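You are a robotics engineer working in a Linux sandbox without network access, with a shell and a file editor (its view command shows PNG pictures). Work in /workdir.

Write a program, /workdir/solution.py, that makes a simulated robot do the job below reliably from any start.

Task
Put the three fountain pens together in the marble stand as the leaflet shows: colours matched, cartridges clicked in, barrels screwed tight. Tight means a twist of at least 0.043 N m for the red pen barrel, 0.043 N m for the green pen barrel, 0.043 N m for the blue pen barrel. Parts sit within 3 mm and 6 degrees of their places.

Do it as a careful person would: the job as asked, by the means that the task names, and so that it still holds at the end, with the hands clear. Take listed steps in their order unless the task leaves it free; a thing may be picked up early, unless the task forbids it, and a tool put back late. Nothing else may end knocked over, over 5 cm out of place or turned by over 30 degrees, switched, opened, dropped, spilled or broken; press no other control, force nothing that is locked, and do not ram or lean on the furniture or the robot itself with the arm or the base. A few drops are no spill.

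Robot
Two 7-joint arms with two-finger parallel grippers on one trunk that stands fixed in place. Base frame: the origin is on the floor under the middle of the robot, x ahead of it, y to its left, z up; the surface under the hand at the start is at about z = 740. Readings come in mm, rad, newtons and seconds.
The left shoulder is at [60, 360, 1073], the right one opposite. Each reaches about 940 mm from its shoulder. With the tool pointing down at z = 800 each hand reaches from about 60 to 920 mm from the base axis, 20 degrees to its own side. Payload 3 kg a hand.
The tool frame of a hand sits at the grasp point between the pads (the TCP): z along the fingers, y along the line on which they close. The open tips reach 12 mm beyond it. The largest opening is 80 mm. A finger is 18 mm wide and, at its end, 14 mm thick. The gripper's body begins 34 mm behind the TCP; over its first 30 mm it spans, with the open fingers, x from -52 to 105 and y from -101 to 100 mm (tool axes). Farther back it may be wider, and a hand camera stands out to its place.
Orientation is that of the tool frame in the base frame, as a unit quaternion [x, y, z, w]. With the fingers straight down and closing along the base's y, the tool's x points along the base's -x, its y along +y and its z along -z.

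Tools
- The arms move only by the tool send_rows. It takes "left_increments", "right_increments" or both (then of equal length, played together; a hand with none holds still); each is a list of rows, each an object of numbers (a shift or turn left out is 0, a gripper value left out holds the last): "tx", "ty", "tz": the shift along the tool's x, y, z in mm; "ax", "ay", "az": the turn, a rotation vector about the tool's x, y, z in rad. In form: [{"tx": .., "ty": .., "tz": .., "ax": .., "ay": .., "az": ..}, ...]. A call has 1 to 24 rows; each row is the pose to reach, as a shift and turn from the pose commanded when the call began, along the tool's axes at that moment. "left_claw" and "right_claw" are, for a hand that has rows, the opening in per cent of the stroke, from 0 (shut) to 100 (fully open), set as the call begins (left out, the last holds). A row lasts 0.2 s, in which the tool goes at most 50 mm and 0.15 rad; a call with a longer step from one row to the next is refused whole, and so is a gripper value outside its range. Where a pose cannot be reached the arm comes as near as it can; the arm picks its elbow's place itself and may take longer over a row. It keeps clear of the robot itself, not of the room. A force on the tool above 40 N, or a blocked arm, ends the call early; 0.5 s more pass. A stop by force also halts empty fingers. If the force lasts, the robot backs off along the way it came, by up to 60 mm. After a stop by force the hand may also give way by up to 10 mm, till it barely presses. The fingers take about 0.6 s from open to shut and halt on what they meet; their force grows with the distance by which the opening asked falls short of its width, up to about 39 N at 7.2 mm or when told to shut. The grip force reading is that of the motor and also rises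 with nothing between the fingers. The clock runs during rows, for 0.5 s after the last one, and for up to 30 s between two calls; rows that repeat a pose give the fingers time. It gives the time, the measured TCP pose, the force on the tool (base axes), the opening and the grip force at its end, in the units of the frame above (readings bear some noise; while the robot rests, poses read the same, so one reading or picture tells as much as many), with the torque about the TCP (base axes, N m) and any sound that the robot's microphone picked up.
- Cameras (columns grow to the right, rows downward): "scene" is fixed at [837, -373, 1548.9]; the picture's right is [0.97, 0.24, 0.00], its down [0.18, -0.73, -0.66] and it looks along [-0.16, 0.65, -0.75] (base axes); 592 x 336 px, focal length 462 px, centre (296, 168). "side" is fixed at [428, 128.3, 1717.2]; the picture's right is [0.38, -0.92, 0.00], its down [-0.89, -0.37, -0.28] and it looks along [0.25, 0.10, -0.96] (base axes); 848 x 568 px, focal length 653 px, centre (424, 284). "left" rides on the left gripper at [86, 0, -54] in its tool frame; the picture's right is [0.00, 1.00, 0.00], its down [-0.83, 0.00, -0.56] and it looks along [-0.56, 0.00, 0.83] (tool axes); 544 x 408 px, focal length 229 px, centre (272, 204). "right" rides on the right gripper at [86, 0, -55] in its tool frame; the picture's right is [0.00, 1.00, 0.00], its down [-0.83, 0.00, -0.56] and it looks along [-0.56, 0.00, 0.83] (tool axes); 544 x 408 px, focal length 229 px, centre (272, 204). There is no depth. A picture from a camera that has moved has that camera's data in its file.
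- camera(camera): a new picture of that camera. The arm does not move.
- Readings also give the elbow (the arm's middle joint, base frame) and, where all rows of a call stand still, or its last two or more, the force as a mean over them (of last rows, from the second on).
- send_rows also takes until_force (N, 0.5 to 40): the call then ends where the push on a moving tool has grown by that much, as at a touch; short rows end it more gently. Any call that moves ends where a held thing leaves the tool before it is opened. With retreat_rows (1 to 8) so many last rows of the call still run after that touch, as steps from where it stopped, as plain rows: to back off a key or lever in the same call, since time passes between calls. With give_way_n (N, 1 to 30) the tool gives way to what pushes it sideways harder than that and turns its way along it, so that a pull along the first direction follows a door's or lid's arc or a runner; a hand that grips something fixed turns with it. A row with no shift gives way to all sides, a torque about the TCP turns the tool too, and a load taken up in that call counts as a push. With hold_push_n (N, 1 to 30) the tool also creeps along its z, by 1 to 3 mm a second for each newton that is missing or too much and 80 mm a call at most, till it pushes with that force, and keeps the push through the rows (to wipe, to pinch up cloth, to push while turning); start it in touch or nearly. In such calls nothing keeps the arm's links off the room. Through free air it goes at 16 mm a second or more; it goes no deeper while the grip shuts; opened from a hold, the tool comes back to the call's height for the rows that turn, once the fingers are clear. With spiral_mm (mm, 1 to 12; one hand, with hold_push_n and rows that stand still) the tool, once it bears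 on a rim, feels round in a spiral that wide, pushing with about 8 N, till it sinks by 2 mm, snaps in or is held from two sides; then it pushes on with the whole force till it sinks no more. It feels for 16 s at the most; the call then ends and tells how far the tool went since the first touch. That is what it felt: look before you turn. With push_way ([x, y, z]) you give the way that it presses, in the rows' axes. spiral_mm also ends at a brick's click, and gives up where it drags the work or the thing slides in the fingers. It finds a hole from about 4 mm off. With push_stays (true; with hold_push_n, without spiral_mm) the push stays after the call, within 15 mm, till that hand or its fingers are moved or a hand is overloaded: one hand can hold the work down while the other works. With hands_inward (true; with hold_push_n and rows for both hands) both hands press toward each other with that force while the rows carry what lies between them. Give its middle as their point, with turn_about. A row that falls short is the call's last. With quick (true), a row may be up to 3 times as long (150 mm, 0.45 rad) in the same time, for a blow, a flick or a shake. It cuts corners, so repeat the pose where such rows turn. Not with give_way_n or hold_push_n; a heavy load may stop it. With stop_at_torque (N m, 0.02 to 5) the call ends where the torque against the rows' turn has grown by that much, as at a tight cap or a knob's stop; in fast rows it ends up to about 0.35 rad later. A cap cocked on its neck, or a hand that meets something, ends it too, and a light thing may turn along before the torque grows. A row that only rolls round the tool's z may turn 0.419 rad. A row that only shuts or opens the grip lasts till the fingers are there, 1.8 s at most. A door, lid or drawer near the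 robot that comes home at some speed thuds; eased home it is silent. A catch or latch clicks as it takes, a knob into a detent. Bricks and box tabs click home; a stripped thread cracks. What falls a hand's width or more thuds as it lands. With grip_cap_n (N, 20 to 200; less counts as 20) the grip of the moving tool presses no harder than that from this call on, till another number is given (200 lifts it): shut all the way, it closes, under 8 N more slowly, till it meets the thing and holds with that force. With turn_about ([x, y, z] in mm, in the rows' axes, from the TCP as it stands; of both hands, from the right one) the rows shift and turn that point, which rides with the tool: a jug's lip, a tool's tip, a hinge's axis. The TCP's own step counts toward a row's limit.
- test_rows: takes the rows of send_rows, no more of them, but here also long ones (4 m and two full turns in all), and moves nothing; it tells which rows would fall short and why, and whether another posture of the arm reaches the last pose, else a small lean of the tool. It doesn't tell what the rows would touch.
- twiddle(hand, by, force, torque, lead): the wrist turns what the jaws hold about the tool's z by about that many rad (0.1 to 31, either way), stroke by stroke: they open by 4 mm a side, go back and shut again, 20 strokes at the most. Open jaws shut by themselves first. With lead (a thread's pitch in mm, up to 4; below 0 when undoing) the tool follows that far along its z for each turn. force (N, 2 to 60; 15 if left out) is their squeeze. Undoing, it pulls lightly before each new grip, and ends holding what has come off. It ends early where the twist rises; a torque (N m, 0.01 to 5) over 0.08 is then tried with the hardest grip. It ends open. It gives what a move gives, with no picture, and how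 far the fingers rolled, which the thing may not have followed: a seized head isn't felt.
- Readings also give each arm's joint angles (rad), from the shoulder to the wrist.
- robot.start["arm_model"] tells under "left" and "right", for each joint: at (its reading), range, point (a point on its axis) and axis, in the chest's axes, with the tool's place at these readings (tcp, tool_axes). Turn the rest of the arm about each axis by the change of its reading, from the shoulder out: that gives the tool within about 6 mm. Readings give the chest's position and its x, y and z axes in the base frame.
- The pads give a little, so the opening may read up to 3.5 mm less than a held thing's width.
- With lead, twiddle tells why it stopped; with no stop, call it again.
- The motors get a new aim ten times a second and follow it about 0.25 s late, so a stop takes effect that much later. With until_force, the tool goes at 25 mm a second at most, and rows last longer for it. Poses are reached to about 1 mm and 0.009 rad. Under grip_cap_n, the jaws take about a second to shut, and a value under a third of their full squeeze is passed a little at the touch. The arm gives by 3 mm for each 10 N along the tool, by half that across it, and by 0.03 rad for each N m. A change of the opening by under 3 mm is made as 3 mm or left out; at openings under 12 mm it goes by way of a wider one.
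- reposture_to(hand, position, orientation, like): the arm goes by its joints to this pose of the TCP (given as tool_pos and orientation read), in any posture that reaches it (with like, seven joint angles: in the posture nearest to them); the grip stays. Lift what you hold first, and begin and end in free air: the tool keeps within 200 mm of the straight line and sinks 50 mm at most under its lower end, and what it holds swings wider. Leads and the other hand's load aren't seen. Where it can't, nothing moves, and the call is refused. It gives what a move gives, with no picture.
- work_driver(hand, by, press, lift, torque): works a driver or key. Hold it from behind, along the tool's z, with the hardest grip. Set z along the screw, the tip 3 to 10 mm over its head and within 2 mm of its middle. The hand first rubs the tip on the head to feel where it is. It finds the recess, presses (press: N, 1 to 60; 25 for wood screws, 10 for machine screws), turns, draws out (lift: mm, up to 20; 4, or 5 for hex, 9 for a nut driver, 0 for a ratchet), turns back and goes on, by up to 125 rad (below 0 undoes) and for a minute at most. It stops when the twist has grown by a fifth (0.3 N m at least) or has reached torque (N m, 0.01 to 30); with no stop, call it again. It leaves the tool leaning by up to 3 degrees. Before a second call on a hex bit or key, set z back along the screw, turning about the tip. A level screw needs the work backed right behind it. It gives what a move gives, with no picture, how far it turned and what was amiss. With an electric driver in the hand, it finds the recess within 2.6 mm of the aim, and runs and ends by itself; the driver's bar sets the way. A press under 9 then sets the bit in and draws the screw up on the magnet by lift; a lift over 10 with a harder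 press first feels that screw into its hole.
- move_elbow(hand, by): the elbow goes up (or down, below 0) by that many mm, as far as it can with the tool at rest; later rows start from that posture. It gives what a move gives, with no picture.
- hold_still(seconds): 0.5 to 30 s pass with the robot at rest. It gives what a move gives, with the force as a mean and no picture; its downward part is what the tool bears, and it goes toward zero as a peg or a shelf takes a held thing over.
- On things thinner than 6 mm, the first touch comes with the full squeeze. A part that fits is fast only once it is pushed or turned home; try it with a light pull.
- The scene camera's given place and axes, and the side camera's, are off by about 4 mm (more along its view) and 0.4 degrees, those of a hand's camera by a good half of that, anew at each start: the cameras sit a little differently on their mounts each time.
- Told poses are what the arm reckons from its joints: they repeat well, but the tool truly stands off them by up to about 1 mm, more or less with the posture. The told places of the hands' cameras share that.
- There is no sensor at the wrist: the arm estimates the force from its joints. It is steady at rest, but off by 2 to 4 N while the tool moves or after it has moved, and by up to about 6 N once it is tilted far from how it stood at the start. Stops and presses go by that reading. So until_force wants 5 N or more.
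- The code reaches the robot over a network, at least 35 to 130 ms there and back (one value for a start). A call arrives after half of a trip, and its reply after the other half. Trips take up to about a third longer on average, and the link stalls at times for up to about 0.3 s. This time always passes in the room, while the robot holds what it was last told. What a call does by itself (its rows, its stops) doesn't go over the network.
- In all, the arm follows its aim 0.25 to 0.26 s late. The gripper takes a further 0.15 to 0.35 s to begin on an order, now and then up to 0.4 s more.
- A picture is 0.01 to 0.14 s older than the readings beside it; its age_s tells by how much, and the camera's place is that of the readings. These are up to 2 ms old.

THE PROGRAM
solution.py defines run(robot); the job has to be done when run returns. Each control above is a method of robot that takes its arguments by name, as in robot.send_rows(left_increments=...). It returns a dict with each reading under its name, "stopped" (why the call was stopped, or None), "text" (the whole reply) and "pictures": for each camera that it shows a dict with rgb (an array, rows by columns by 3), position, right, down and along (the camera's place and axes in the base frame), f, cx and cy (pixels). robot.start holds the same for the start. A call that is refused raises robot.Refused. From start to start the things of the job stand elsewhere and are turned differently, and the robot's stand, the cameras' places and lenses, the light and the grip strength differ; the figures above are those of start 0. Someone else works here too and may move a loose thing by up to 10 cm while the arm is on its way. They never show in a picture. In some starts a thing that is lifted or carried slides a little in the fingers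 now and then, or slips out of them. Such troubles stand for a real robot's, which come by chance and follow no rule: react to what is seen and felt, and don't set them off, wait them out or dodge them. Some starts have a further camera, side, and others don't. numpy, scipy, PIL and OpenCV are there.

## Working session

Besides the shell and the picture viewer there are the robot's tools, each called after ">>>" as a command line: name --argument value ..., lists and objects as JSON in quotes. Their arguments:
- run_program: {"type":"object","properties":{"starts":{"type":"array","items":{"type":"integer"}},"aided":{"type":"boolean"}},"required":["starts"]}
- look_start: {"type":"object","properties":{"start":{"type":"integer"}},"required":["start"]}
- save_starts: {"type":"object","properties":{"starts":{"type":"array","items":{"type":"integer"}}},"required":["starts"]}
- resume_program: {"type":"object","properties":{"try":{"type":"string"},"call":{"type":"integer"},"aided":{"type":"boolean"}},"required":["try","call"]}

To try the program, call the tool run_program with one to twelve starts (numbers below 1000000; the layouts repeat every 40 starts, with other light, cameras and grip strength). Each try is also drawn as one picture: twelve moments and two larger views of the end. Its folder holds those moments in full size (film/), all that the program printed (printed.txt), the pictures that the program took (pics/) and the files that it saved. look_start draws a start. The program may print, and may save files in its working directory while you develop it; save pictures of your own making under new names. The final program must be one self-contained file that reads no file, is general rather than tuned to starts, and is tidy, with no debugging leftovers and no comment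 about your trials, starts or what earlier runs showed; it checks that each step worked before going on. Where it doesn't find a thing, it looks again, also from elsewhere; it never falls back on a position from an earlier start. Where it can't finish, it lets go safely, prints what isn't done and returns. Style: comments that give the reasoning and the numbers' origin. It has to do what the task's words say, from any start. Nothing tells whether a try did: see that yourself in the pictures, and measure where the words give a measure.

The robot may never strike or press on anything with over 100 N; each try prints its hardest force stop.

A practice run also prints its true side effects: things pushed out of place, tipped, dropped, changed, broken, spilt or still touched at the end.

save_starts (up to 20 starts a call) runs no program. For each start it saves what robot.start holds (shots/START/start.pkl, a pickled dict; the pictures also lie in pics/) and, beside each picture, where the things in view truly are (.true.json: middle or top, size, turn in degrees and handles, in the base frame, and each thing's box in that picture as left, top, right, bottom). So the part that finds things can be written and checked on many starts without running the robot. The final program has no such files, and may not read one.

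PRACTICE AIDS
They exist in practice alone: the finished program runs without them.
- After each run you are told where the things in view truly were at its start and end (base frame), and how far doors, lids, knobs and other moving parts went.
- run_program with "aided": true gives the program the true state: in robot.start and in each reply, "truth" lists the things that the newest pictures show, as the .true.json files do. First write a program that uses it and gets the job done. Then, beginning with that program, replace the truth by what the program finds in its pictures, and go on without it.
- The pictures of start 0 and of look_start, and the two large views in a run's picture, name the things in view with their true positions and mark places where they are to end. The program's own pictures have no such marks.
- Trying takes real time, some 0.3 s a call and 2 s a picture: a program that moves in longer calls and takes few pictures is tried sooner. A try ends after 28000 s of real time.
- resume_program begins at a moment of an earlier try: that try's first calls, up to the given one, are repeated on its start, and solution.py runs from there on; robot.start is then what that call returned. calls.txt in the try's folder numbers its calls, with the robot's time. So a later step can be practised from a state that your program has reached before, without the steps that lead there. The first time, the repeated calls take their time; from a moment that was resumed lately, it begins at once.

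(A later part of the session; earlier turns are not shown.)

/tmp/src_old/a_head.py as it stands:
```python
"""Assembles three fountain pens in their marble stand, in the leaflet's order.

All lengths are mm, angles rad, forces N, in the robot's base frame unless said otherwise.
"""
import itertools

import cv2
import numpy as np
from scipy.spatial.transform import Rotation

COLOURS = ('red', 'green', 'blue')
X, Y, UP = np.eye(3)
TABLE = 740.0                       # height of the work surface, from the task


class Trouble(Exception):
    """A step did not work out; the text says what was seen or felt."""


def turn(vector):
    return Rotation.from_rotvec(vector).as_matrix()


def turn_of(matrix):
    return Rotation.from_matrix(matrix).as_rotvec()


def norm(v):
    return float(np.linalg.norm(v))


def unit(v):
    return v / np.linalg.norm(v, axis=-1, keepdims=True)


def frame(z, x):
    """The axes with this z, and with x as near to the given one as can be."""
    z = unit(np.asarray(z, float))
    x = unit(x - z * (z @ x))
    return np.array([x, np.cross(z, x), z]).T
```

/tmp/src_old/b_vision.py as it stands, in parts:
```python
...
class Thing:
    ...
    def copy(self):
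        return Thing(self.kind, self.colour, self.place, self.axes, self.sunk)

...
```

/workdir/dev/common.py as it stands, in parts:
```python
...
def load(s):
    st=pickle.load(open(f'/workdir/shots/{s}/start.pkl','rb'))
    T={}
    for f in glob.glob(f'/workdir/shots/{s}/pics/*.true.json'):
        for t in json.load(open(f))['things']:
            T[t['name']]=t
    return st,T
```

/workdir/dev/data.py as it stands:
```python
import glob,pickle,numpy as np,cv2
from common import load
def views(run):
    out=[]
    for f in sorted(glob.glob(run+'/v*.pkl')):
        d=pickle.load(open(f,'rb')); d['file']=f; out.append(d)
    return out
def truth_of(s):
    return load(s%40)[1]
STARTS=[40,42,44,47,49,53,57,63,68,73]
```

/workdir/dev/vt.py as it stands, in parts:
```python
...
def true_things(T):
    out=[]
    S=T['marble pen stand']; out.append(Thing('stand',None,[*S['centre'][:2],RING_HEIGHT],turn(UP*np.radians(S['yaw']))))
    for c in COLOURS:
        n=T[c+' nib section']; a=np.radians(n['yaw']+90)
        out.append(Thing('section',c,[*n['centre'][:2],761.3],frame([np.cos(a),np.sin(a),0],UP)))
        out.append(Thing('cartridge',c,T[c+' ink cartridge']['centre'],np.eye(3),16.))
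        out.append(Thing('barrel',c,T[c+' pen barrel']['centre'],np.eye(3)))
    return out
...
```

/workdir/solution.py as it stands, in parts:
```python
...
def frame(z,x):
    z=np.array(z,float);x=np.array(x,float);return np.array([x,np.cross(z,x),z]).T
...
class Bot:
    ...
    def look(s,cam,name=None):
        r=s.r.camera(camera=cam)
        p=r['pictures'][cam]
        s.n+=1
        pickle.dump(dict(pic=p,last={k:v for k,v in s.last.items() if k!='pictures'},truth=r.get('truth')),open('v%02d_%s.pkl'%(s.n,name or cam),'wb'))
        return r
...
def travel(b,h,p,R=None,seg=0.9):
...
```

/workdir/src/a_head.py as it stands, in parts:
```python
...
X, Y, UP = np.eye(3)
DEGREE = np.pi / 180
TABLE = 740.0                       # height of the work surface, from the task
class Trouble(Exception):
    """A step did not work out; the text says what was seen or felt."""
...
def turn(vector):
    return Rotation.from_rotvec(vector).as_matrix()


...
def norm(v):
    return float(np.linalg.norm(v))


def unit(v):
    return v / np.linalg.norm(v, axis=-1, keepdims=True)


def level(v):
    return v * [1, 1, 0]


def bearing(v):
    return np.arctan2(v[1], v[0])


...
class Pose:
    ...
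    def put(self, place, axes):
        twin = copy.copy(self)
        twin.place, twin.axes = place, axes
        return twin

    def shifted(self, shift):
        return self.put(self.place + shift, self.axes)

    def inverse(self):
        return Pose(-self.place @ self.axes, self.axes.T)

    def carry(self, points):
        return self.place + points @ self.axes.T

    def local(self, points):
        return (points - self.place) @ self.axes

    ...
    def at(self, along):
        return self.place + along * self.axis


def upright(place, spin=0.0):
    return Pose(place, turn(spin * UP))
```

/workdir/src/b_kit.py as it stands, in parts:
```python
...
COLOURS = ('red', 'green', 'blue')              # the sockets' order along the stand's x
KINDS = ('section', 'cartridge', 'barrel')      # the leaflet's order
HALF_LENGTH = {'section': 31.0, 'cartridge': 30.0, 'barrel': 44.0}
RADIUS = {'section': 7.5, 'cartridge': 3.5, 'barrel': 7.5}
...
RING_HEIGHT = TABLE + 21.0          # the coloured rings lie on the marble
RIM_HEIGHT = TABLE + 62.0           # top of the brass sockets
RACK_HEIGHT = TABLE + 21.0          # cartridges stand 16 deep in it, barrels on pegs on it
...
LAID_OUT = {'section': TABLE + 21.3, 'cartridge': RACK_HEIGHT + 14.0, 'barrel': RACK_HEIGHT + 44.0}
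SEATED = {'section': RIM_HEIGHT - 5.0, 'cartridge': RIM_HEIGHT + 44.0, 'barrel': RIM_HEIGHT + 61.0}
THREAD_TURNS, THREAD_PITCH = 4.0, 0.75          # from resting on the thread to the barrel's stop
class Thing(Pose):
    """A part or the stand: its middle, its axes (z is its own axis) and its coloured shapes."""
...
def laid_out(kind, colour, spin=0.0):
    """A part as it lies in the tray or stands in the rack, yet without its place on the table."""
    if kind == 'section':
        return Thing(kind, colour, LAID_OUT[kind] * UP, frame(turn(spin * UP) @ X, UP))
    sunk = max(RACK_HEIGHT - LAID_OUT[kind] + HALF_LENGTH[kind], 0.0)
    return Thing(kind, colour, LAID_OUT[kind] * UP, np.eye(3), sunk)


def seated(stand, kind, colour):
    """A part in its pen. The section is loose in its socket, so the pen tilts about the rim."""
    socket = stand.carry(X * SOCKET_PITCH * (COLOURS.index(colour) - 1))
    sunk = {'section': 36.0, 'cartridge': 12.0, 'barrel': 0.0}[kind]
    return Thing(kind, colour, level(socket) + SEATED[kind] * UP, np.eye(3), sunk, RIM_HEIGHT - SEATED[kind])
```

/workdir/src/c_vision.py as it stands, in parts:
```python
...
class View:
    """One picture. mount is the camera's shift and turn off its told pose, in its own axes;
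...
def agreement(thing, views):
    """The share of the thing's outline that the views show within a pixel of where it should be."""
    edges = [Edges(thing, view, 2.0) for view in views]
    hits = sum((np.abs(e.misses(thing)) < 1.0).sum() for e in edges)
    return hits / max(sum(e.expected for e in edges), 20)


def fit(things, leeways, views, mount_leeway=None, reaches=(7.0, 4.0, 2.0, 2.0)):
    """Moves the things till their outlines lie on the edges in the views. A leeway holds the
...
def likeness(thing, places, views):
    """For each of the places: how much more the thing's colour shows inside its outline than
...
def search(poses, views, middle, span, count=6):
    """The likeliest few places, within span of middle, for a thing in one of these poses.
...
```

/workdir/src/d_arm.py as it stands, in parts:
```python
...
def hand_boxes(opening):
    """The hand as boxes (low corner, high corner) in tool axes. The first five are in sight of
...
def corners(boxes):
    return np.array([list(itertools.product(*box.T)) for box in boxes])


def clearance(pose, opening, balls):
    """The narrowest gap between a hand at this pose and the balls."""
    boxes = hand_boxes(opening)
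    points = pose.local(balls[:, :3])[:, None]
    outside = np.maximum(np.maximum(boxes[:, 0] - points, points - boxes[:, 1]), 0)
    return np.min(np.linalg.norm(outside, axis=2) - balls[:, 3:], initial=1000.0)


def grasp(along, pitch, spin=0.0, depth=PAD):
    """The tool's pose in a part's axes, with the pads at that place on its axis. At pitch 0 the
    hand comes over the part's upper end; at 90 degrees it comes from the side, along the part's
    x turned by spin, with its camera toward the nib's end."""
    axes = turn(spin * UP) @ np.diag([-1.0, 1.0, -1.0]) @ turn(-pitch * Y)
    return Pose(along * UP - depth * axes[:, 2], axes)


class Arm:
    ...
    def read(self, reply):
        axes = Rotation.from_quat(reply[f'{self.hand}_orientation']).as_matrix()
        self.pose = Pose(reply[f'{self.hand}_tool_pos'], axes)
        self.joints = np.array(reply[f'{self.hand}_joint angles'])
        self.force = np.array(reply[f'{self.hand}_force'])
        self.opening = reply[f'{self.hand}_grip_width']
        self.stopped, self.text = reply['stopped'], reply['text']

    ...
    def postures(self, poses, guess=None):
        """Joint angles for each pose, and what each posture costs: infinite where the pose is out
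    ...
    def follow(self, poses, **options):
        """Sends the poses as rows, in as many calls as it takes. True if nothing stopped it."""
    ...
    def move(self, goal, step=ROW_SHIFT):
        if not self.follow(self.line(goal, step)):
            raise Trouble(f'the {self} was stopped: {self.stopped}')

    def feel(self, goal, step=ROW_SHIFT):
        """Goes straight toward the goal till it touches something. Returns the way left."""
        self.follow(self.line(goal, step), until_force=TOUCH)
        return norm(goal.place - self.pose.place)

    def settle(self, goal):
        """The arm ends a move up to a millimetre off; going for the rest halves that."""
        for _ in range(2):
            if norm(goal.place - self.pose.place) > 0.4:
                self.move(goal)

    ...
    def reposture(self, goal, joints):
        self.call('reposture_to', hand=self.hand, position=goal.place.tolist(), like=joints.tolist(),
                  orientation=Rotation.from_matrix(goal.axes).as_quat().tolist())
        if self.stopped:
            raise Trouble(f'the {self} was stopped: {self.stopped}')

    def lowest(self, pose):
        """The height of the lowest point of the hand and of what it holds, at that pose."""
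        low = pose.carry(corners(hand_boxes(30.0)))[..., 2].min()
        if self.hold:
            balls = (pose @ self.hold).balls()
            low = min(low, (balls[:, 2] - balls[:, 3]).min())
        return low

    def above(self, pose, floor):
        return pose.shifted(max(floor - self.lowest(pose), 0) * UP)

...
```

```bash
cd /workdir; cat > src/e_scene.py <<'E'
# ---------------------------------------------------------------------------------------------
# Where things are

FIXED = 1e-6                        # leeway of a number that is not to be fitted
MOUNT_LEEWAY = np.array([2.5] * 3 + [0.005] * 3)    # a hand camera's error, from the task


def leeway(thing):
    """A thing at rest may be anywhere on its support, but its height and tilt are known."""
    if thing.kind == 'stand':
        return np.array([9, 9, 0.3, 0.002, 0.002, 0.1])
    if thing.pivot:                 # in a pen, which has some play in its socket
        return np.array([1, 1, 1.5, 0.04, 0.04, FIXED])
    if thing.stands:
        return np.array([9, 9, 0.7, 0.01, 0.01, FIXED])
    return np.array([0.7, 9, 9, 0.2, 0.01, FIXED])


def confirm(thing, views):
    """The thing fitted to the views, or None if they don't show it about there. Its outline is
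    never all in sight, but a wrong match covers less than half of it or is no match in colour."""
    seen, = fit([thing], [leeway(thing)], views)
    good = agreement(seen, views) > 0.45 and likeness(seen, seen.place[None], views)[0] > 0.25
    return seen if good else None


def find(poses, views, middle, span):
    """The things in one of these poses that the views show within span of middle, best first."""
    found = [confirm(guess, views) for guess in search(poses, views, middle, span)]
    return sorted(filter(None, found), key=lambda thing: -agreement(thing, views))


def stand_poses():
    return [Thing('stand', None, RING_HEIGHT * UP, turn(a * DEGREE * UP)) for a in range(0, 360, 4)]


def part_poses(kind, colour):
    spins = range(0, 360, 10) if kind == 'section' else [0]
    return [laid_out(kind, colour, a * DEGREE) for a in spins]


class Scene:
    """What is known of the stand and the parts."""

    def __init__(self):
        self.stand = None
        self.loose = {}             # name: Thing
        self.homes = {}             # name: balls for the piece of rack that it was taken from
        self.seated = set()         # names of the parts that sit in their pens

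    def seat(self, name):
        return seated(self.stand, *name)

    def things(self):
        return [self.stand, *self.loose.values(), *map(self.seat, self.seated)] if self.stand else []

    def note(self, part):
        self.loose[part.name] = part
        if part.stands:
            patch = [(x, y, RACK_HEIGHT, 0) for x in range(-25, 26, 10) for y in range(-25, 26, 10)]
            peg = [(0, 0, RACK_HEIGHT + z, 4) for z in range(0, 45, 6) if part.kind == 'barrel']
            self.homes[part.name] = np.array(patch + peg) + [*level(part.place), 0]

    def balls(self, part):
        """Everything that a hand at this part has to keep clear of: not the part and what it stands in."""
        balls = np.vstack([t.balls() for t in self.things() if t.name != part.name] + list(self.homes.values()))
        return balls[np.hypot(*(balls[:, :2] - part.place[:2]).T) > 6 * part.stands]

    def floor(self):
        """The height above which a hand may travel: 20 over the barrels or the tallest pen."""
        tops = [SEATED[kind] + HALF_LENGTH[kind] for kind, _ in self.seated]
        return max(tops + [LAID_OUT['barrel'] + HALF_LENGTH['barrel']]) + 20

    def adopt(self, views):
        """Looks for the parts that are missing from self.loose. Barrels come first, since a
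        stretch of one can pass for a smaller part of its colour."""
        for name in itertools.product(KINDS[::-1], COLOURS):
            if name in self.loose or name in self.seated:
                continue
            others = [thing for thing in self.things() if thing.colour == name[1]]
            for part in find(part_poses(*name), views, self.stand.place, 560):
                if all(norm(level(part.place - other.place)) > 20 for other in others):
                    self.note(part)
                    break


# ---------------------------------------------------------------------------------------------
# Choosing how to hold things

OPENING = 26.0                      # 5 mm of room on each side of the thickest part
SPINS = np.arange(0, 360, 15) * DEGREE
# A hand that leans outward reaches farther: its wrist lies 200 mm behind the TCP.
PITCHES = np.array([0, 12, 24, 36, 48, -12, -24, -36, -48]) * DEGREE
SIDEWAYS = 90 * DEGREE
# Places for a grip from the side. The section's middle one is its thick step, between the tray's
# ribs; the low ones leave 3 mm between two hands' fingers, which are 18 wide.
MIDDLE_GRIP = {'section': 10.0, 'cartridge': 0.0, 'barrel': 5.0}
LOW_GRIP = {'section': -11.0, 'cartridge': -21.0, 'barrel': -25.0}


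def top_grip(kind, pitch):
    """Where the pads go for a grip over the upper end: on a cartridge high enough for the hand's
    body to pass over the pens, on a barrel below its taper, on a section as low as the socket's
    rim allows (2.5 above it, which is 5 above the section's middle)."""
    if kind == 'section':
        return 7.5 + (TIP - PAD) * np.cos(pitch) + 9 * abs(np.sin(pitch))
    return {'cartridge': 24.0, 'barrel': 25.0}[kind]


def lean_cost(pitch):
    return abs(pitch) / (16 * DEGREE) + 0.5 * (pitch < 0)


def rate(scene, arm, part, poses, rise=None):
    """What each of these tool poses at the part costs; infinite if the arm can't get there, or
    straight up from there by rise (by default, till the part is above the floor)."""
    rise = scene.floor() - part.balls()[:, 2].min() + RADIUS[part.kind] if rise is None else rise
    costs = arm.postures(poses + [pose.shifted(rise * UP) for pose in poses])[1].reshape(2, -1).max(0)
    balls, hand = scene.balls(part), corners(hand_boxes(OPENING))
    for i in np.flatnonzero(np.isfinite(costs)):
        points = poses[i].carry(hand)
        gap = min(clearance(poses[i], OPENING, balls), points[4:, :, 2].min() - RACK_HEIGHT)
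        # The leaflet stands behind the kit, so the hand should not jut out farther than its wrist.
        jut = ((points - poses[i].place) @ arm.outward(part.place)).max() - 55
        costs[i] += max(12 - gap, 0) / 2 + max(jut, 0) / 25 if gap > 2 else np.inf
    return costs


def best_seat(scene, arm, name, hold):
    """(cost, tool pose) of the best way to set a part that is held like this into its pen."""
    seat = scene.seat(name)
    poses = [upright(seat.place, spin) @ hold.inverse() for spin in SPINS]
    costs = rate(scene, arm, seat, poses)
    return costs.min(), poses[costs.argmin()]


def pitch_costs(scene, arm, name):
    return {pitch: best_seat(scene, arm, name, grasp(top_grip(name[0], pitch), pitch).inverse())[0]
            + lean_cost(pitch) for pitch in PITCHES}


def pick_options(scene, part):
    """(cost, pitch, grasp) of the ways to take a part from above."""
    if part.stands:
        return [(0.0, pitch, grasp(top_grip(part.kind, pitch), pitch, spin))
                for pitch in PITCHES for spin in SPINS]
    # A wall may stand just beyond a part that lies far off the stand, so there the hand, which is
    # 200 wide, rolls toward the stand.
    off = part.local(scene.stand.place)[1]
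    wish = -10 * np.sign(off) * (abs(off) > 150)
    options = []
    for way, lean, roll in itertools.product((1, -1), (0, 12, -12, 24, -24), (0, 10, -10, 20, -20)):
        pitch, spin = way * (SIDEWAYS + lean * DEGREE), (90 + 90 * way - roll * -1) * DEGREE
        along = MIDDLE_GRIP[part.kind]
        # The fingers' lowest corner stays 1 over the table, or 2 under a part that lies in the tray.
        room = min(part.place[2] - TABLE - 1, RADIUS[part.kind] + 2)
        pose = part @ grasp(along, pitch, spin)
        short = part.place[2] - room - pose.carry(corners(hand_boxes(OPENING)[:4]))[..., 2].min()
        depth = PAD + max(short, 0) / abs(pose.axis[2])
        if depth < TIP - 1.5:
            cost = abs(lean) / 10 + abs(roll - wish) / 4 + 2 * (way < 0) + (depth - PAD) / 4
            options.append((cost, pitch, grasp(along, pitch, spin, depth)))
    return options


def plan_fetch(scene, arms, part):
    """Who picks the part, with which grasp, and who sets it in. The first arm is preferred."""
    options = pick_options(scene, part)
    seats = {arm: pitch_costs(scene, arm, part.name) for arm in arms}
    plans = []
    for picker in arms:
        costs = rate(scene, picker, part, [part @ way for _, _, way in options])
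        for (cost, pitch, way), reach, setter in (
                (o, c, s) for o, c in zip(options, costs) for s in arms):
            if picker is setter and part.stands:
                cost += seats[setter][pitch]
            else:                   # it has to change hands, which is worth a long detour to avoid
                cost += min(seats[setter].values()) + 10 + 10 * (picker is not setter)
            plans.append((cost + reach + 5 * (setter is not arms[0]), picker, way, setter))
    cost, picker, way, setter = min(plans, key=lambda plan: plan[0])
    if np.isinf(cost):
        raise Trouble(f'no hand can bring the {part} to its socket')
    return picker, way, setter


def plan_stroke(scene, arms, colour):
    """The arm and the grasps, in the barrel's axes, of one clockwise stroke about the pen. It is
    as long as reach and room allow, up to 135 degrees, which keeps the camera off the leaflet."""
    barrel, plans = scene.seat(('barrel', colour)), []
    for arm, pitch in itertools.product(arms, PITCHES):
        ring = [grasp(top_grip('barrel', pitch) - 1, pitch, -a * DEGREE) for a in np.arange(0, 360, 7.5)]
        costs = np.tile(rate(scene, arm, barrel, [barrel @ way for way in ring], rise=40), 2)
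        for first, count in itertools.product(range(len(ring)), range(5, 20)):
            cost = costs[first:first + count].mean() + lean_cost(pitch) + 60 / count
            plans.append((cost + 5 * (arm is not arms[0]), arm, (2 * ring)[first:first + count]))
    cost, arm, stroke = min(plans, key=lambda plan: plan[0])
    if np.isinf(cost):
        raise Trouble(f'no hand can turn the {barrel}')
    return arm, stroke


def facing_grasp(hold, along, pitch):
    """A grasp, in the held part's axes, that comes from the side away from the holding hand."""
    holder_pitch = hold.inverse().axis[0]
    return grasp(along, pitch, np.pi * ((holder_pitch > -0.01) == (pitch >= 0)))


def next_grasp(giver, grips):
    """The first of the grips (along, pitch) that leaves 2 mm between the two hands, and its grasp."""
    grid = np.array(list(itertools.product(np.linspace(0, 1, 7), repeat=3)))
    points = np.vstack([low + grid * (high - low) for low, high in hand_boxes(giver.opening)])
    balls = np.column_stack([points, np.zeros(len(points))])
    for grip in grips:
        way = facing_grasp(giver.hold, *grip)
        if clearance(giver.hold @ way, OPENING, balls) > 2:
            return grip, way
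    raise Trouble(f'there is no room for a second hand on the {giver.hold}')


def plan_meeting(scene, giver, taker, way):
    """The giver's pose for a hand-over: the part upright over the kit, so that nothing can fall
    off the table, and each hand on its own side. Where the giver is already will do best."""
    middle = np.mean([thing.place for thing in scene.things()], axis=0)
    height = scene.floor() + 140    # a camera hangs 115 below a hand that points sideways
    flipped = giver.hold.inverse().axis[0] <= -0.01
    poses, costs = [], []
    for x, y, yaw in itertools.product(range(480, 801, 40), range(-320, 321, 40), (0, -20, 20, -40, 40)):
        spin = (yaw - 90 * giver.side + 180 * flipped) * DEGREE
        pose = upright([x, y, height], spin) @ giver.hold.inverse()
        stays = norm(pose.place - giver.pose.place) < 15 and norm(pose.axes - giver.pose.axes) < 0.2
        poses.append(giver.pose if stays else pose)
        costs.append(norm(level(pose.place - middle)) / 50 + abs(yaw) / 20 - 20 * stays)
    takes = [pose @ giver.hold @ way for pose in poses]
    over = [pose @ giver.hold @ facing_grasp(giver.hold, 30.0, 0.0) for pose in poses]
    costs = (np.array(costs) + giver.postures(poses)[1] + taker.postures(takes)[1]
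             + taker.postures([pose.shifted(-80 * pose.axis) for pose in takes])[1]
             + np.minimum(giver.postures(over)[1], 5))
    if np.isinf(costs.min()):
        raise Trouble('the hands cannot meet')
    return poses[costs.argmin()]


E
cat > src/f_job.py <<'E'
# ---------------------------------------------------------------------------------------------
# The job

# Views as (yaw, set back toward the shoulder, height over the floor). The wide ones take in the
# whole kit. The near ones roll the hand a long way, which tells its camera's error from the place
# of what it sees.
WIDE_VIEWS = ((0, 170, 170), (55, 120, 130), (-55, 120, 130))
NEAR_VIEWS = ((-70, 30, 25), (0, 30, 10), (70, 30, 25))
CLICK_PUSH = (12, 22, 30, 34)       # push fits take 30 N at most, and the reading may be 4 N off
SCREW_PUSH = 20                     # presses the section on the rim, whose friction then holds it
ATTEMPTS = 5


class Job:
    def __init__(self, robot):
        self.robot = robot
        self.arms = [Arm(robot, 'left'), Arm(robot, 'right')]     # the one at work comes first
        self.scene = Scene()
        self.tight = set()

    def other(self, arm):
        return self.arms[arm is self.arms[0]]

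    def park(self, arm):
        """Draws the hand back to its own side, above the leaflet's top."""
        home = upright([400, 270 * arm.side, TABLE + 340]) @ grasp(0, 0)
        if norm(arm.pose.place - home.place) > 10:
            arm.travel(home, self.scene.floor())

    def employ(self, arm):
        self.park(self.other(arm))
        self.arms = [arm, self.other(arm)]

    # Looking

    def look_at(self, arm, place, yaw, back, rise):
        outward, floor = arm.outward(place), self.scene.floor()
        radius = min((place - arm.shoulder) @ outward - back, 730)      # an easy reach
        spot = upright(level(arm.shoulder) + radius * outward, bearing(outward) + yaw * DEGREE)
        arm.travel(arm.above(spot @ grasp(0, 0), floor + rise), floor)
        return arm.look()

    def stand_guesses(self):
        """Places to look for the stand at. The start's pictures come first: a drawing on the
        leaflet may pass for it in one of them, but not at the same place in several."""
        found = []
        for picture in self.robot.start['pictures'].values():
            found += find(stand_poses(), [View(picture, np.zeros(6))], 750 * X, 650)[:1]
        found.sort(key=lambda a: -sum(norm(a.place - b.place) < 30 for b in found))
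        return [stand.place for stand in found[:1]] + [np.array([700, y, TABLE]) for y in (0, -250, 250)]

    def find_stand(self, guesses):
        for guess in guesses:
            # The parts lie to the stand's left, so the left arm gets a head start.
            self.employ(min(self.arms, key=lambda arm: norm(guess - arm.shoulder) - 50 * arm.side))
            views = [self.look_at(self.arms[0], guess, *view) for view in WIDE_VIEWS]
            for self.scene.stand in find(stand_poses(), views, guess, 400)[:1]:
                return views
        raise Trouble('the stand is nowhere to be seen')

    def calibrate(self, arm, thing):
        """Fits the camera's mount to near views of a thing, and returns the views."""
        views = [self.look_at(arm, thing.place, *view) for view in NEAR_VIEWS]
        before = arm.mount.copy()
        seen, = fit([thing], [leeway(thing)], views, MOUNT_LEEWAY)
        if agreement(seen, views) < 0.5:
            arm.mount[:] = before
            raise Trouble(f'the {thing} is not where it was')
        arm.calibrated = True
        return views

    def survey(self, guesses):
        """Finds the stand and all loose parts afresh."""
        scene = self.scene
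        views = self.find_stand(guesses)
        arm = self.arms[0]
        if not arm.calibrated:
            views += self.calibrate(arm, scene.stand)
        scene.stand = confirm(scene.stand, views) or scene.stand
        scene.loose.clear()
        scene.adopt(views)

    def check_stand(self, view):
        seen = confirm(self.scene.stand, [view])
        if not seen:
            raise Trouble('the stand is not where it was')
        self.scene.stand = seen

    def take_up(self, arm, part):
        """Notes the part as held. The pads centre it between them, and it may tilt about them."""
        hold = arm.pose.inverse() @ part
        axis = unit(hold.axis * [1, 0, 1])
        arm.hold = hold.put(hold.place * [1, 0, 1], frame(axis, np.cross(Y, axis)))
        arm.hold.sunk, arm.hold.pivot = 0.0, arm.hold.local(PAD * UP)[2]
        self.scene.loose.pop(part.name, None)

    def check_hold(self, arm, view):
        """Measures how the part sits in the fingers."""
        if arm.opening < 3:
            part, arm.hold = arm.hold, None
            raise Trouble(f'the {part} has slipped out of the {arm}')
        seen, = fit([arm.pose @ arm.hold], [np.array([0.7, 0.3, 3, 0.005, 0.05, FIXED])], [view],
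                    reaches=(12.0, 7.0, 4.0, 2.0, 2.0))
        arm.hold = arm.pose.inverse() @ seen

    # Handling

    def approach(self, arm, part, way, relook):
        """Brings the open hand to its grasp on the part. relook takes a view and returns the part
        as it is now; it is asked from the floor's height and again from just above the part."""
        floor = self.scene.floor()
        arm.grip(OPENING)
        goal = part @ way
        arm.travel(arm.above(goal.shifted(-60 * goal.axis), floor), floor)
        part = relook(arm.look())
        arm.feel(arm.above(part @ way, floor))
        top = (part.balls()[:, 2] + part.balls()[:, 3]).max()
        if arm.feel(arm.above(part @ way, top + 8)) > 4:
            raise Trouble(f'something is in the way of the {arm} above the {part}')
        part = relook(arm.look())
        arm.settle(arm.above(part @ way, top + 8))
        if arm.feel(part @ way, step=10) > 3:
            raise Trouble(f'something is in the way of the {arm} at the {part}')
        return part

    def shut_on(self, arm, part):
        """The pads give, so the opening reads up to 3.5 under the width, which is 7 to 15."""
        arm.grip(0)
        if not 3 < arm.opening < 2 * RADIUS[part.kind] + 2:
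            width = arm.opening
            arm.grip(OPENING)
            raise Trouble(f'the {arm} shut to {width} mm, not on the {part}')

    def pick(self, arm, part, way):
        def relook(view):
            seen = confirm(self.scene.loose[part.name], [view])
            if not seen:
                raise Trouble(f'the {part} is not where it was')
            self.scene.note(seen)
            return seen

        self.employ(arm)
        if not arm.calibrated:
            self.calibrate(arm, part)
        part = self.approach(arm, part, way, relook)
        self.shut_on(arm, part)
        self.take_up(arm, part)
        arm.move(arm.above(arm.pose, self.scene.floor()), step=20)

    def hand_over(self, giver, grips):
        """The other hand takes the part by the first of the grips that has room. Returns that grip."""
        taker, floor = self.other(giver), self.scene.floor()
        meeting = plan_meeting(self.scene, giver, taker, next_grasp(giver, grips)[1])
        if meeting is not giver.pose:
            self.park(taker)
            giver.travel(meeting, floor)
        self.check_hold(giver, giver.look())
        grip, way = next_grasp(giver, grips)
        part = giver.pose @ giver.hold
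        goal = part @ way
        taker.grip(OPENING)
        taker.travel(goal.shifted(-80 * goal.axis), floor)
        try:
            taker.feel(goal.shifted(-25 * goal.axis))
            taker.settle(goal.shifted(-25 * goal.axis))
            if taker.feel(goal, step=10) > 3:
                raise Trouble(f'the hands met before the {taker} was at the {part}')
            self.shut_on(taker, part)
        except Trouble:
            taker.move(goal.shifted(-80 * goal.axis))
            raise
        self.take_up(taker, part)
        giver.hold = None
        giver.grip(OPENING)
        giver.move(giver.pose.shifted(-80 * giver.pose.axis))
        return grip

    def regrasp(self, holder, setter):
        """Passes the part to and fro till the setter has it by its upper end. A section lies flat
        and is gripped where the setter's fingers have to go, so it takes two hand-overs."""
        kind = holder.hold.kind
        costs = pitch_costs(self.scene, setter, holder.hold.name)
        pitch = min(costs, key=costs.get)
        top = [(top_grip(kind, pitch) + more, pitch) for more in (0, 2)]
        end = [(HALF_LENGTH[kind] + more, 0.0) for more in (-1, 1)]
        middle = [(MIDDLE_GRIP[kind] + more, SIDEWAYS) for more in (0, 2, 4)]
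        low = [(LOW_GRIP[kind] - more, SIDEWAYS) for more in (0, 2, 4)]
        for _ in range(6):
            grip = self.hand_over(holder, low + middle if holder is setter else top + end + low)
            holder = self.other(holder)
            if grip in top:
                return
        raise Trouble(f'the {setter} did not get the {holder.hold} by its upper end')

    def mouth(self, name, view):
        """The middle of the opening or tip that the part has to go into or over."""
        kind, colour = name
        if kind == 'section':
            return level(self.scene.seat(name).place) + RIM_HEIGHT * UP
        below = self.scene.seat((KINDS[KINDS.index(kind) - 1], colour))
        seen = confirm(below, [view]) or below
        tip = seen.at(HALF_LENGTH[below.kind])
        return level(tip) + below.at(HALF_LENGTH[below.kind])[2] * UP

    def insert(self, arm):
        """Lowers the held part till it rests in its pen."""
        scene, name, floor = self.scene, arm.hold.name, self.scene.floor()
        half = HALF_LENGTH[name[0]]
        self.employ(arm)
        cost, goal = best_seat(scene, arm, name, arm.hold)
        if np.isinf(cost):
            raise Trouble(f'the {arm} cannot reach the socket with the {arm.hold}')
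        spin = bearing((goal @ arm.hold).axes[:, 0])

        def tool_at(foot):
            return upright(foot + half * UP, spin) @ arm.hold.inverse()

        arm.travel(arm.above(goal, floor), floor)
        for gap in (10, 5):
            view = arm.look()
            self.check_hold(arm, view)
            self.check_stand(view)
            mouth = self.mouth(name, view)
            start = tool_at(mouth + gap * UP)
            arm.feel(start.shifted(max(arm.pose.place[2] - start.place[2], 0) * UP))
            if arm.feel(start) > 4:
                raise Trouble(f'something is in the way of the {arm.hold}')
        arm.settle(start)
        foot = scene.seat(name).at(-half)
        arm.feel(tool_at(mouth - 5 * UP), step=4)
        if not arm.stopped:
            arm.feel(tool_at(foot - 12 * UP), step=6)
        short = (arm.pose @ arm.hold).at(-half)[2] - foot[2]
        if abs(short - 1) > 4:
            raise Trouble(f'the {arm.hold} came to rest {short:.0f} mm above its seat')

    def press(self, arm, force, spot):
        """Pushes straight down with that force. The arm sags outward under load, so the rows
        steer the hand back over the spot."""
        arm.follow([arm.pose.shifted(level(spot - arm.pose.place))] * 7,
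                   hold_push_n=force, push_way=(-UP @ arm.pose.axes).tolist())

    def ease(self, arm, force, spot):
        """Takes a push off again; the arm gives by 0.3 mm a newton at least."""
        rest = arm.force[2] - force
        for _ in range(3):
            if arm.force[2] - rest > 3:
                arm.move(arm.pose.shifted(level(spot - arm.pose.place) + 0.35 * (arm.force[2] - rest) * UP))

    def click(self, arm):
        spot = arm.pose.place
        for force in CLICK_PUSH:
            self.press(arm, force, spot)
            clicked = any(word in arm.text for word in ('snap', 'click'))
            if clicked:
                break
        self.ease(arm, force, spot)
        if not clicked:
            raise Trouble(f'the {arm.hold} did not click')

    def release(self, arm):
        name, arm.hold = arm.hold.name, None
        arm.grip(OPENING)
        self.scene.seated.add(name)
        arm.move(arm.above(arm.pose, self.scene.floor()))
        view = arm.look()
        self.check_stand(view)
        if not confirm(self.scene.seat(name), [view]):
            self.scene.seated.remove(name)
            raise Trouble(f'the {name[1]} {name[0]} is not in its pen')

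    def mount(self, name):
        holder = next((arm for arm in self.arms if arm.hold), None)
        if holder:
            setter = holder
        else:
            if name not in self.scene.loose:
                raise Trouble(f'the {name[1]} {name[0]} is nowhere to be seen')
            part = self.scene.loose[name]
            holder, way, setter = plan_fetch(self.scene, self.arms, part)
            self.pick(holder, part, way)
            if holder is not setter or not part.stands:
                self.regrasp(holder, setter)
        self.insert(setter)
        if name[0] == 'cartridge':
            self.click(setter)
        self.release(setter)

    def barrel_height(self, colour, view):
        """How far the barrel's middle stands above the section's."""
        barrel, section = (confirm(self.scene.seat((kind, colour)), [view]) for kind in ('barrel', 'section'))
        return barrel.place[2] - section.place[2] if barrel and section else np.nan

    def screw(self, colour):
        """Turns the barrel down in strokes. The push keeps the section from turning along till
        the barrel is at its stop; after that both slip in the socket, so nothing can strip."""
        scene, name = self.scene, ('barrel', colour)
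        arm, stroke = plan_stroke(scene, self.arms, colour)
        self.employ(arm)

        def relook(view):
            self.check_stand(view)
            self.barrel_height(colour, view)
            return scene.seat(name)

        barrel = self.approach(arm, scene.seat(name), stroke[0], relook)
        poses = [barrel @ way for way in stroke]
        (joints,), _ = arm.postures(poses[:1])
        sag = np.zeros(3)
        angle = (len(stroke) - 1) * 7.5 * DEGREE
        for _ in range(int((THREAD_TURNS + 1.3) * 2 * np.pi / angle) + 1):
            self.shut_on(arm, barrel)
            rows = [pose.shifted(-sag) for pose in poses[:1] * 4 + poses]
            arm.follow(rows, hold_push_n=SCREW_PUSH, push_way=(-UP @ arm.pose.axes).tolist())
            stopped = arm.stopped
            arm.follow([arm.pose.shifted(sag + 0.4 * SCREW_PUSH * UP)] * 3, **{f'{arm.hand}_claw': OPENING / 0.8}
                       ) if not (drift := level(arm.pose.place - poses[-1].place)) is None else None
            sag += drift
            if stopped:
                raise Trouble(f'the stroke on the {barrel} was stopped: {stopped}')
            if abs(stroke[0].axis[2]) < 0.999:
                arm.follow(poses[::-1])
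            arm.reposture(poses[0], joints)
        arm.move(arm.above(arm.pose, scene.floor()))
        relook(arm.look())
        self.tight.add(colour)

    def persist(self, step, subject):
        for attempt in range(ATTEMPTS):
            try:
                return step(subject)
            except Trouble as trouble:
                print(trouble)
                if attempt == ATTEMPTS - 1:
                    raise
                for arm in self.arms:
                    if arm.lowest(arm.pose) < self.scene.floor():
                        arm.move(arm.above(arm.pose, self.scene.floor()))
                if not any(arm.hold for arm in self.arms):
                    self.survey([self.scene.stand.place])

    def work(self):
        self.survey(self.stand_guesses())
        # The far pen first: a hand that leans out to it passes low over the nearer ones.
        colours = sorted(COLOURS, key=lambda c: -norm(self.scene.seat(('section', c)).place - self.arms[0].shoulder))
        for kind, colour in itertools.product(KINDS, colours):
            self.persist(self.mount, (kind, colour))
            if kind == 'barrel':
                self.persist(self.screw, colour)


def run(robot):
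    job = Job(robot)
    try:
        job.work()
    except Trouble as trouble:
        print('not done:', trouble)
    for arm in job.arms:
        job.park(arm)
E
cat > dev/tail.py <<'E'


# ======================= development logging =======================
import pickle as _pk, time as _tm, traceback as _tb, builtins as _bi
_L = open('log.txt', 'w'); _S = dict(n=0, t=0.0, job=None, truth={}, calls=0)
np.set_printoptions(suppress=True, precision=1, linewidth=200)
def _log(*a):
    _bi.print('%6.1f #%d' % (_S['t'], _S['calls']), *a, file=_L, flush=True)
def print(*a):
    _log('PRINT', *a); _bi.print('%.0f' % _S['t'], *[str(x)[:150] for x in a])
def _fmt(x):
    if isinstance(x, Thing): return f'{x}@{x.place}/{(x.axis*100).round()}'
    if isinstance(x, Pose): return f'{x.place} z{(x.axis*100).round()} x{(x.axes[:,0]*100).round()}'
    if isinstance(x, (list, tuple)): return '[' + ', '.join(_fmt(y) for y in x[:4]) + (']' if len(x) < 5 else f'..{len(x)}]')
    if isinstance(x, float): return '%.2f' % x
    if isinstance(x, View): return 'v%d' % getattr(x, 'n', 0)
    return str(x)[:60] if not callable(x) else 'fn'
_call = Arm.call
def _c(self, control, **k):
    _S['calls'] += 1
    _call(self, control, **k)
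    r = _S['last']; _S['t'] = r['time']
    ex = [l for l in r['text'].split('\n') if not l.startswith(('left_', 'right_', 'chest', 'time', 'left joints', 'right joints'))]
    o = {a: (len(b) if 'incr' in a else b) for a, b in k.items() if a not in ('position', 'like', 'orientation', 'hand', 'push_way')}
    _log('     ', self.hand[0], control[:4], list(o.values()), _fmt(self.pose), 'F', self.force, 'w', self.opening, 'elb', r[self.hand + '_elbow'][1], 'q4 %.2f' % self.joints[3], *[e[:140] for e in ex])
Arm.call = _c
_read = Arm.read
def _r(self, reply):
    _S['last'] = reply; _read(self, reply)
Arm.read = _r
_NAMES = {'section': 'nib section', 'cartridge': 'ink cartridge', 'barrel': 'pen barrel'}
def _true(t):
    return _S['truth'].get('marble pen stand' if t.kind == 'stand' else f'{t.colour} {_NAMES[t.kind]}')
def _err(t):
    x = _true(t)
    return '' if not x else f"ERR {t.place - x['centre']} true {x['centre']} tilt {x['tilt']} yaw {x['yaw']}"
def _look(self):
    _S['calls'] += 1
    r = self.robot.camera(camera=self.hand); p = r['pictures'][self.hand]
    _S['truth'] = {x['name']: x for x in r.get('truth') or []}
    bl = self.pose.carry(corners(hand_boxes(self.opening)[:5]))
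    v = View(p, self.mount, bl); _S['n'] += 1; v.n = _S['n']
    q = dict(p); ok, q['rgb'] = cv2.imencode('.png', np.asarray(p['rgb'], np.uint8))
    sc = _S['job'].scene
    def d(t): return t and dict(t.__dict__)
    _pk.dump(dict(pic=q, truth=_S['truth'], mount=self.mount.copy(), blinds=bl, pose=d(self.pose), hold=d(self.hold), opening=self.opening,
                  things=[d(t) for t in sc.things()], hand=self.hand, call=_S['calls']), open('v%03d.pkl' % v.n, 'wb'))
    _log('   look', self.hand, 'v%d' % v.n)
    return v
Arm.look = _look
def _wrap(owner, name, after=None, quiet=False):
    f = getattr(owner, name) if owner else globals()[name]
    def g(*a, **k):
        if not quiet: _log(name, *[_fmt(x) for x in a[1:]])
        t0 = _tm.process_time(); r = f(*a, **k)
        if after: after(r, a)
        elif not owner: _log('  ->', name, _fmt(r), '%.1fs' % (_tm.process_time() - t0))
        return r
    if owner: setattr(owner, name, g)
    else: globals()[name] = g
for _n in 'survey pick hand_over insert click release mount screw park'.split(): _wrap(Job, _n)
for _n in 'plan_fetch plan_stroke plan_meeting next_grasp'.split(): _wrap(None, _n, quiet=True)
_wrap(Job, 'calibrate', lambda r, a: _log('  mount', a[1].mount[:3], a[1].mount[3:] / DEGREE * 10))
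_wrap(Scene, 'adopt', lambda r, a: [_log('  have', _fmt(t), _err(t)) for t in a[0].things()], quiet=True)
_wrap(Job, 'barrel_height', lambda r, a: _log('  height', a[1], '%.2f' % r), quiet=True)
_wrap(Job, 'mouth', lambda r, a: _log('  mouth', r, 'off', r - a[0].scene.seat(a[1]).place), quiet=True)
_wrap(Job, 'take_up', lambda r, a: _log('  took', _fmt(a[1].hold)), quiet=True)
_wrap(Job, 'check_hold', lambda r, a: _log('  hold', _fmt(a[1].hold), 'agree %.2f' % agreement(a[1].pose @ a[1].hold, [a[2]]), _err(a[1].pose @ a[1].hold)), quiet=True)
_confirm = confirm
def confirm(thing, views):
    r = _confirm(thing, views)
    if len(views) == 1 and hasattr(views[0], 'n'):
        s = r or fit([thing], [leeway(thing)], views)[0]
        _log('  confirm', 'OK' if r else 'NO', _fmt(s), 'moved', s.place - thing.place, 'a %.2f l %.2f' % (agreement(s, views), likeness(s, s.place[None], views)[0]), _err(s))
    return r
_init = Job.__init__
def _i(self, robot):
    _S['job'] = self; _init(self, robot)
Job.__init__ = _i
_run = run
def run(robot):
    t0 = _tm.time()
    try:
        _run(robot)
    except Exception:
        _log(_tb.format_exc()); _bi.print(_tb.format_exc()[-600:])
    _bi.print('end t=%.0f calls=%d pics=%d real=%.0f cpu=%.0f' % (_S['t'], _S['calls'], _S['n'], _tm.time() - t0, _tm.process_time()))
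E
cat > dev/build.sh <<'E'
cd /workdir; cat src/*.py > final.py; if [ "$1" = final ]; then cp final.py solution.py; else cat final.py dev/tail.py $1 > solution.py; fi; python3 -c "import ast;ast.parse(open('/workdir/solution.py').read())"; wc -l final.py
E
sh dev/build.sh
cat > dev/t.py <<'E'
import sys,time
from data import *
exec(open('../final.py').read())
from vt import true_things
import vt
def conv(t): return Thing(t.kind,t.colour,t.place,t.axes,t.sunk)
for s in map(int,sys.argv[1:]):
    st,T=load(s)
    class R: start=st
    j=Job(R); sc=j.scene
    try: TT=[conv(t) for t in true_things(T)]
    except KeyError: print(s,'incomplete truth'); continue
    sc.stand=TT[0]
    for t in TT[1:]: sc.note(t)
    j.arms.sort(key=lambda arm: norm(sc.stand.place - arm.shoulder) - 50 * arm.side)
    cols=sorted(COLOURS,key=lambda c:-norm(sc.seat(('section',c)).place-j.arms[0].shoulder)); out=[]; t0=time.time()
    def desc(p,a): return '%d/%d'%(np.degrees(np.arccos(-p.axis[2]))+.5,np.degrees((bearing(-p.axes[:,0])-bearing(a.outward(p.place))+np.pi)%(2*np.pi)-np.pi))
    for k,c in itertools.product(KINDS,cols):
        p=sc.loose[k,c]
        try:
            a,w,b=plan_fetch(sc,j.arms,p)
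            pc=pitch_costs(sc,b,p.name); pitch=min(pc,key=pc.get)
            o=k[0]+c[0]+':'+a.hand[0]+desc(p@w,a)+'>'+b.hand[0]
            cost,g=best_seat(sc,b,p.name,(w if p.stands and a is b else grasp(top_grip(k,pitch),pitch)).inverse()); o+=desc(g,b)+'(%.0f)'%cost
            if k=='section' : o+='r%d'%np.degrees(np.arcsin((p@w).axes[2,1]*np.sign((p@w).axes[1,1])))
            j.arms=[b,j.other(b)]
        except Trouble as e: o=k[0]+c[0]+':FAIL'
        del sc.loose[k,c]; sc.seated.add((k,c))
        if k=='barrel':
            try:
                a,st_=plan_stroke(sc,j.arms,c); o+=' S'+a.hand[0]+desc(sc.seat((k,c))@st_[0],a)+'x%d'%((len(st_)-1)*7.5)
            except Trouble: o+=' SFAIL'
        out.append(o)
    print(s,' '.join(out),'%.0fs'%(time.time()-t0),flush=True)
E
cd dev; python3 t.py 1 0 7 9 13 25 23 35 33
```

```text
1224 final.py
1 sr:l0/15>l0/-15(1)r0 sg:l0/6>l0/-5(0)r0 sb:l0/11>l0/3(0)r0 cr:l12/44>l12/-15(0) cg:l12/47>l12/-5(0) cb:l12/11>l12/-11(0) br:l12/-15>l12/-15(0) Sl0/67x135 bg:l12/-20>l12/-5(0) Sl0/69x135 bb:l0/-3>l0/3(0) Sl0/70x135 12s
0 sr:l0/-9>l24/38(1)r0 sg:l10/-17>l0/4(2)r-9 sb:l10/-13>l0/0(0)r-9 cr:l24/23>l24/23(0) cg:l12/27>l12/19(0) cb:l12/19>l12/14(0) br:l24/55>l24/-21(0) Sl24/61x127 bg:l12/-11>l12/-10(0) Sl12/64x135 bb:l12/7>l12/0(0) Sl0/67x135 9s/workdir/dev/t.py:17: RuntimeWarning: invalid value encountered in arccos
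  def desc(p,a): return '%d/%d'%(np.degrees(np.arccos(-p.axis[2]))+.5,np.degrees((bearing(-p.axes[:,0])-bearing(a.outward(p.place))+np.pi)%(2*np.pi)-np.pi))
Traceback (most recent call last):
  File "/workdir/dev/t.py", line 31, in <module>
    a,st_=plan_stroke(sc,j.arms,c); o+=' S'+a.hand[0]+desc(sc.seat((k,c))@st_[0],a)+'x%d'%((len(st_)-1)*7.5)
                                                      ~~~~^^^^^^^^^^^^^^^^^^^^^^^^^
  File "/workdir/dev/t.py", line 17, in desc
    def desc(p,a): return '%d/%d'%(np.degrees(np.arccos(-p.axis[2]))+.5,np.degrees((bearing(-p.axes[:,0])-bearing(a.outward(p.place))+np.pi)%(2*np.pi)-np.pi))
                          ~~~~~~~^~~~~~~~~~~~~~~~~~~~~~~~~~~~~~~~~~~~~~~~~~~~~~~~~~~~~~~~~~~~~~~~~~~~~~~~~~~~~~~~~~~~~~~~~~~~~~~~~~~~~~~~~~~~~~~~~~~~~~~~~~~~~
ValueError: cannot convert float NaN to integer
```

```bash
cd /workdir; python3 - <<'E'
s=open('/workdir/src/e_scene.py').read()
def rep(a,b):
    global s
    assert s.count(a)==1,a
    s=s.replace(a,b)
rep("(90 + 90 * way - roll * -1) * DEGREE","(90 + 90 * way + roll) * DEGREE")
rep("wish = -10 * np.sign(off)","wish = 10 * np.sign(off)")
open('/workdir/src/e_scene.py','w').write(s)
E
sh dev/build.sh; cd dev; sed -i 's/np.arccos(-p.axis\[2\])/np.arccos(min(1,-p.axis[2]))/' t.py; (python3 t.py 0 7 9 13 > /tmp/a &  python3 t.py 25 23 35 33 > /tmp/b; wait; cat /tmp/a /tmp/b)
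```

```text
1224 final.py
0 sr:l10/-9>l24/38(1)r10 sg:l0/-17>l0/4(2)r0 sb:l10/-13>l0/0(0)r10 cr:l24/23>l24/23(0) cg:l12/27>l12/19(0) cb:l12/19>l12/14(0) br:l24/55>l24/-21(0) Sl24/61x127 bg:l12/-11>l12/-10(0) Sl12/64x135 bb:l12/7>l12/0(0) Sl0/67x135 9s
7 sb:FAIL sg:FAIL sr:r12/-70>r0/-7(0)r0 cb:r36/87>r36/166(1) cg:r24/-30>r24/-25(0) cr:r12/-76>r12/-7(0) bb:r24/3>r24/1(1) Sr36/23x75 bg:r12/-12>r12/4(1) Sr24/71x135 br:r12/-10>r12/-7(0) Sr0/67x135 8s
9 sr:FAIL sg:r0/-72>r36/-11(2)r0 sb:r0/-71>r12/2(0)r0 cr:FAIL cg:r48/141>r48/168(0) cb:r12/-59>r12/2(0) br:FAIL SFAIL bg:r36/94>r36/168(1) Sr36/40x82 bb:r24/-6>r24/-12(0) Sr24/70x135 8s
13 sr:l10/3>l12/-25(0)r-9 sg:l0/-4>l0/0(0)r0 sb:l10/0>l0/-4(0)r10 cr:l12/46>l12/-10(0) cg:l24/33>l24/14(0) cb:l12/-1>l12/-19(0) br:l24/-13>l24/-25(0) Sl12/71x135 bg:l12/-48>l12/-15(0) Sl0/67x135 bb:l24/-16>l24/-19(0) Sl0/70x135 11s
25 sr:l0/13>l12/13(0)r0 sg:l0/4>l0/-5(0)r0 sb:l10/8>l0/6(0)r10 cr:l12/26>l12/13(0) cg:l12/16>l12/-5(0) cb:l12/7>l12/-8(0) br:l12/-30>l12/-16(0) Sl12/65x135 bg:l0/-24>l0/-5(0) Sl0/69x135 bb:l0/-4>l0/6(0) Sl0/66x135 9s
23 sb:r0/-31>r0/2(0)r0 sg:r10/-34>r0/-6(0)r10 sr:r10/-27>r0/0(0)r10 cb:r12/-60>r12/-12(0) cg:r12/-8>r12/8(0) cr:r12/-42>r12/-15(0) bb:r0/6>r0/2(0) Sr0/70x135 bg:r0/3>r0/-6(0) Sr0/68x135 br:r0/-4>r0/0(0) Sr0/66x135 9s
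35 sr:r0/-61>r12/-8(0)r0 sg:r0/-64>r0/-3(0)r0 sb:r0/-63>r0/1(0)r0 cr:r12/-69>r12/-8(0) cg:r12/-21>r12/-18(0) cb:r12/-70>r12/-13(0) br:r12/-1>r12/-8(0) Sr12/66x135 bg:r0/-6>r0/-3(0) Sr0/63x135 bb:r0/-4>r0/1(0) Sr0/68x135 9s
33 sr:l10/9>l36/1(0)r10 sg:l0/1>l24/27(0)r0 sb:l10/5>l12/-21(0)r10 cr:l24/58>l24/1(1) cg:l24/45>l24/-17(0) cb:l12/10>l12/8(0) br:l24/-3>l24/1(1) Sl36/54x97 bg:l24/21>l24/27(0) Sl24/50x120 bb:l12/-5>l12/-6(0) Sl12/68x135 9s
```

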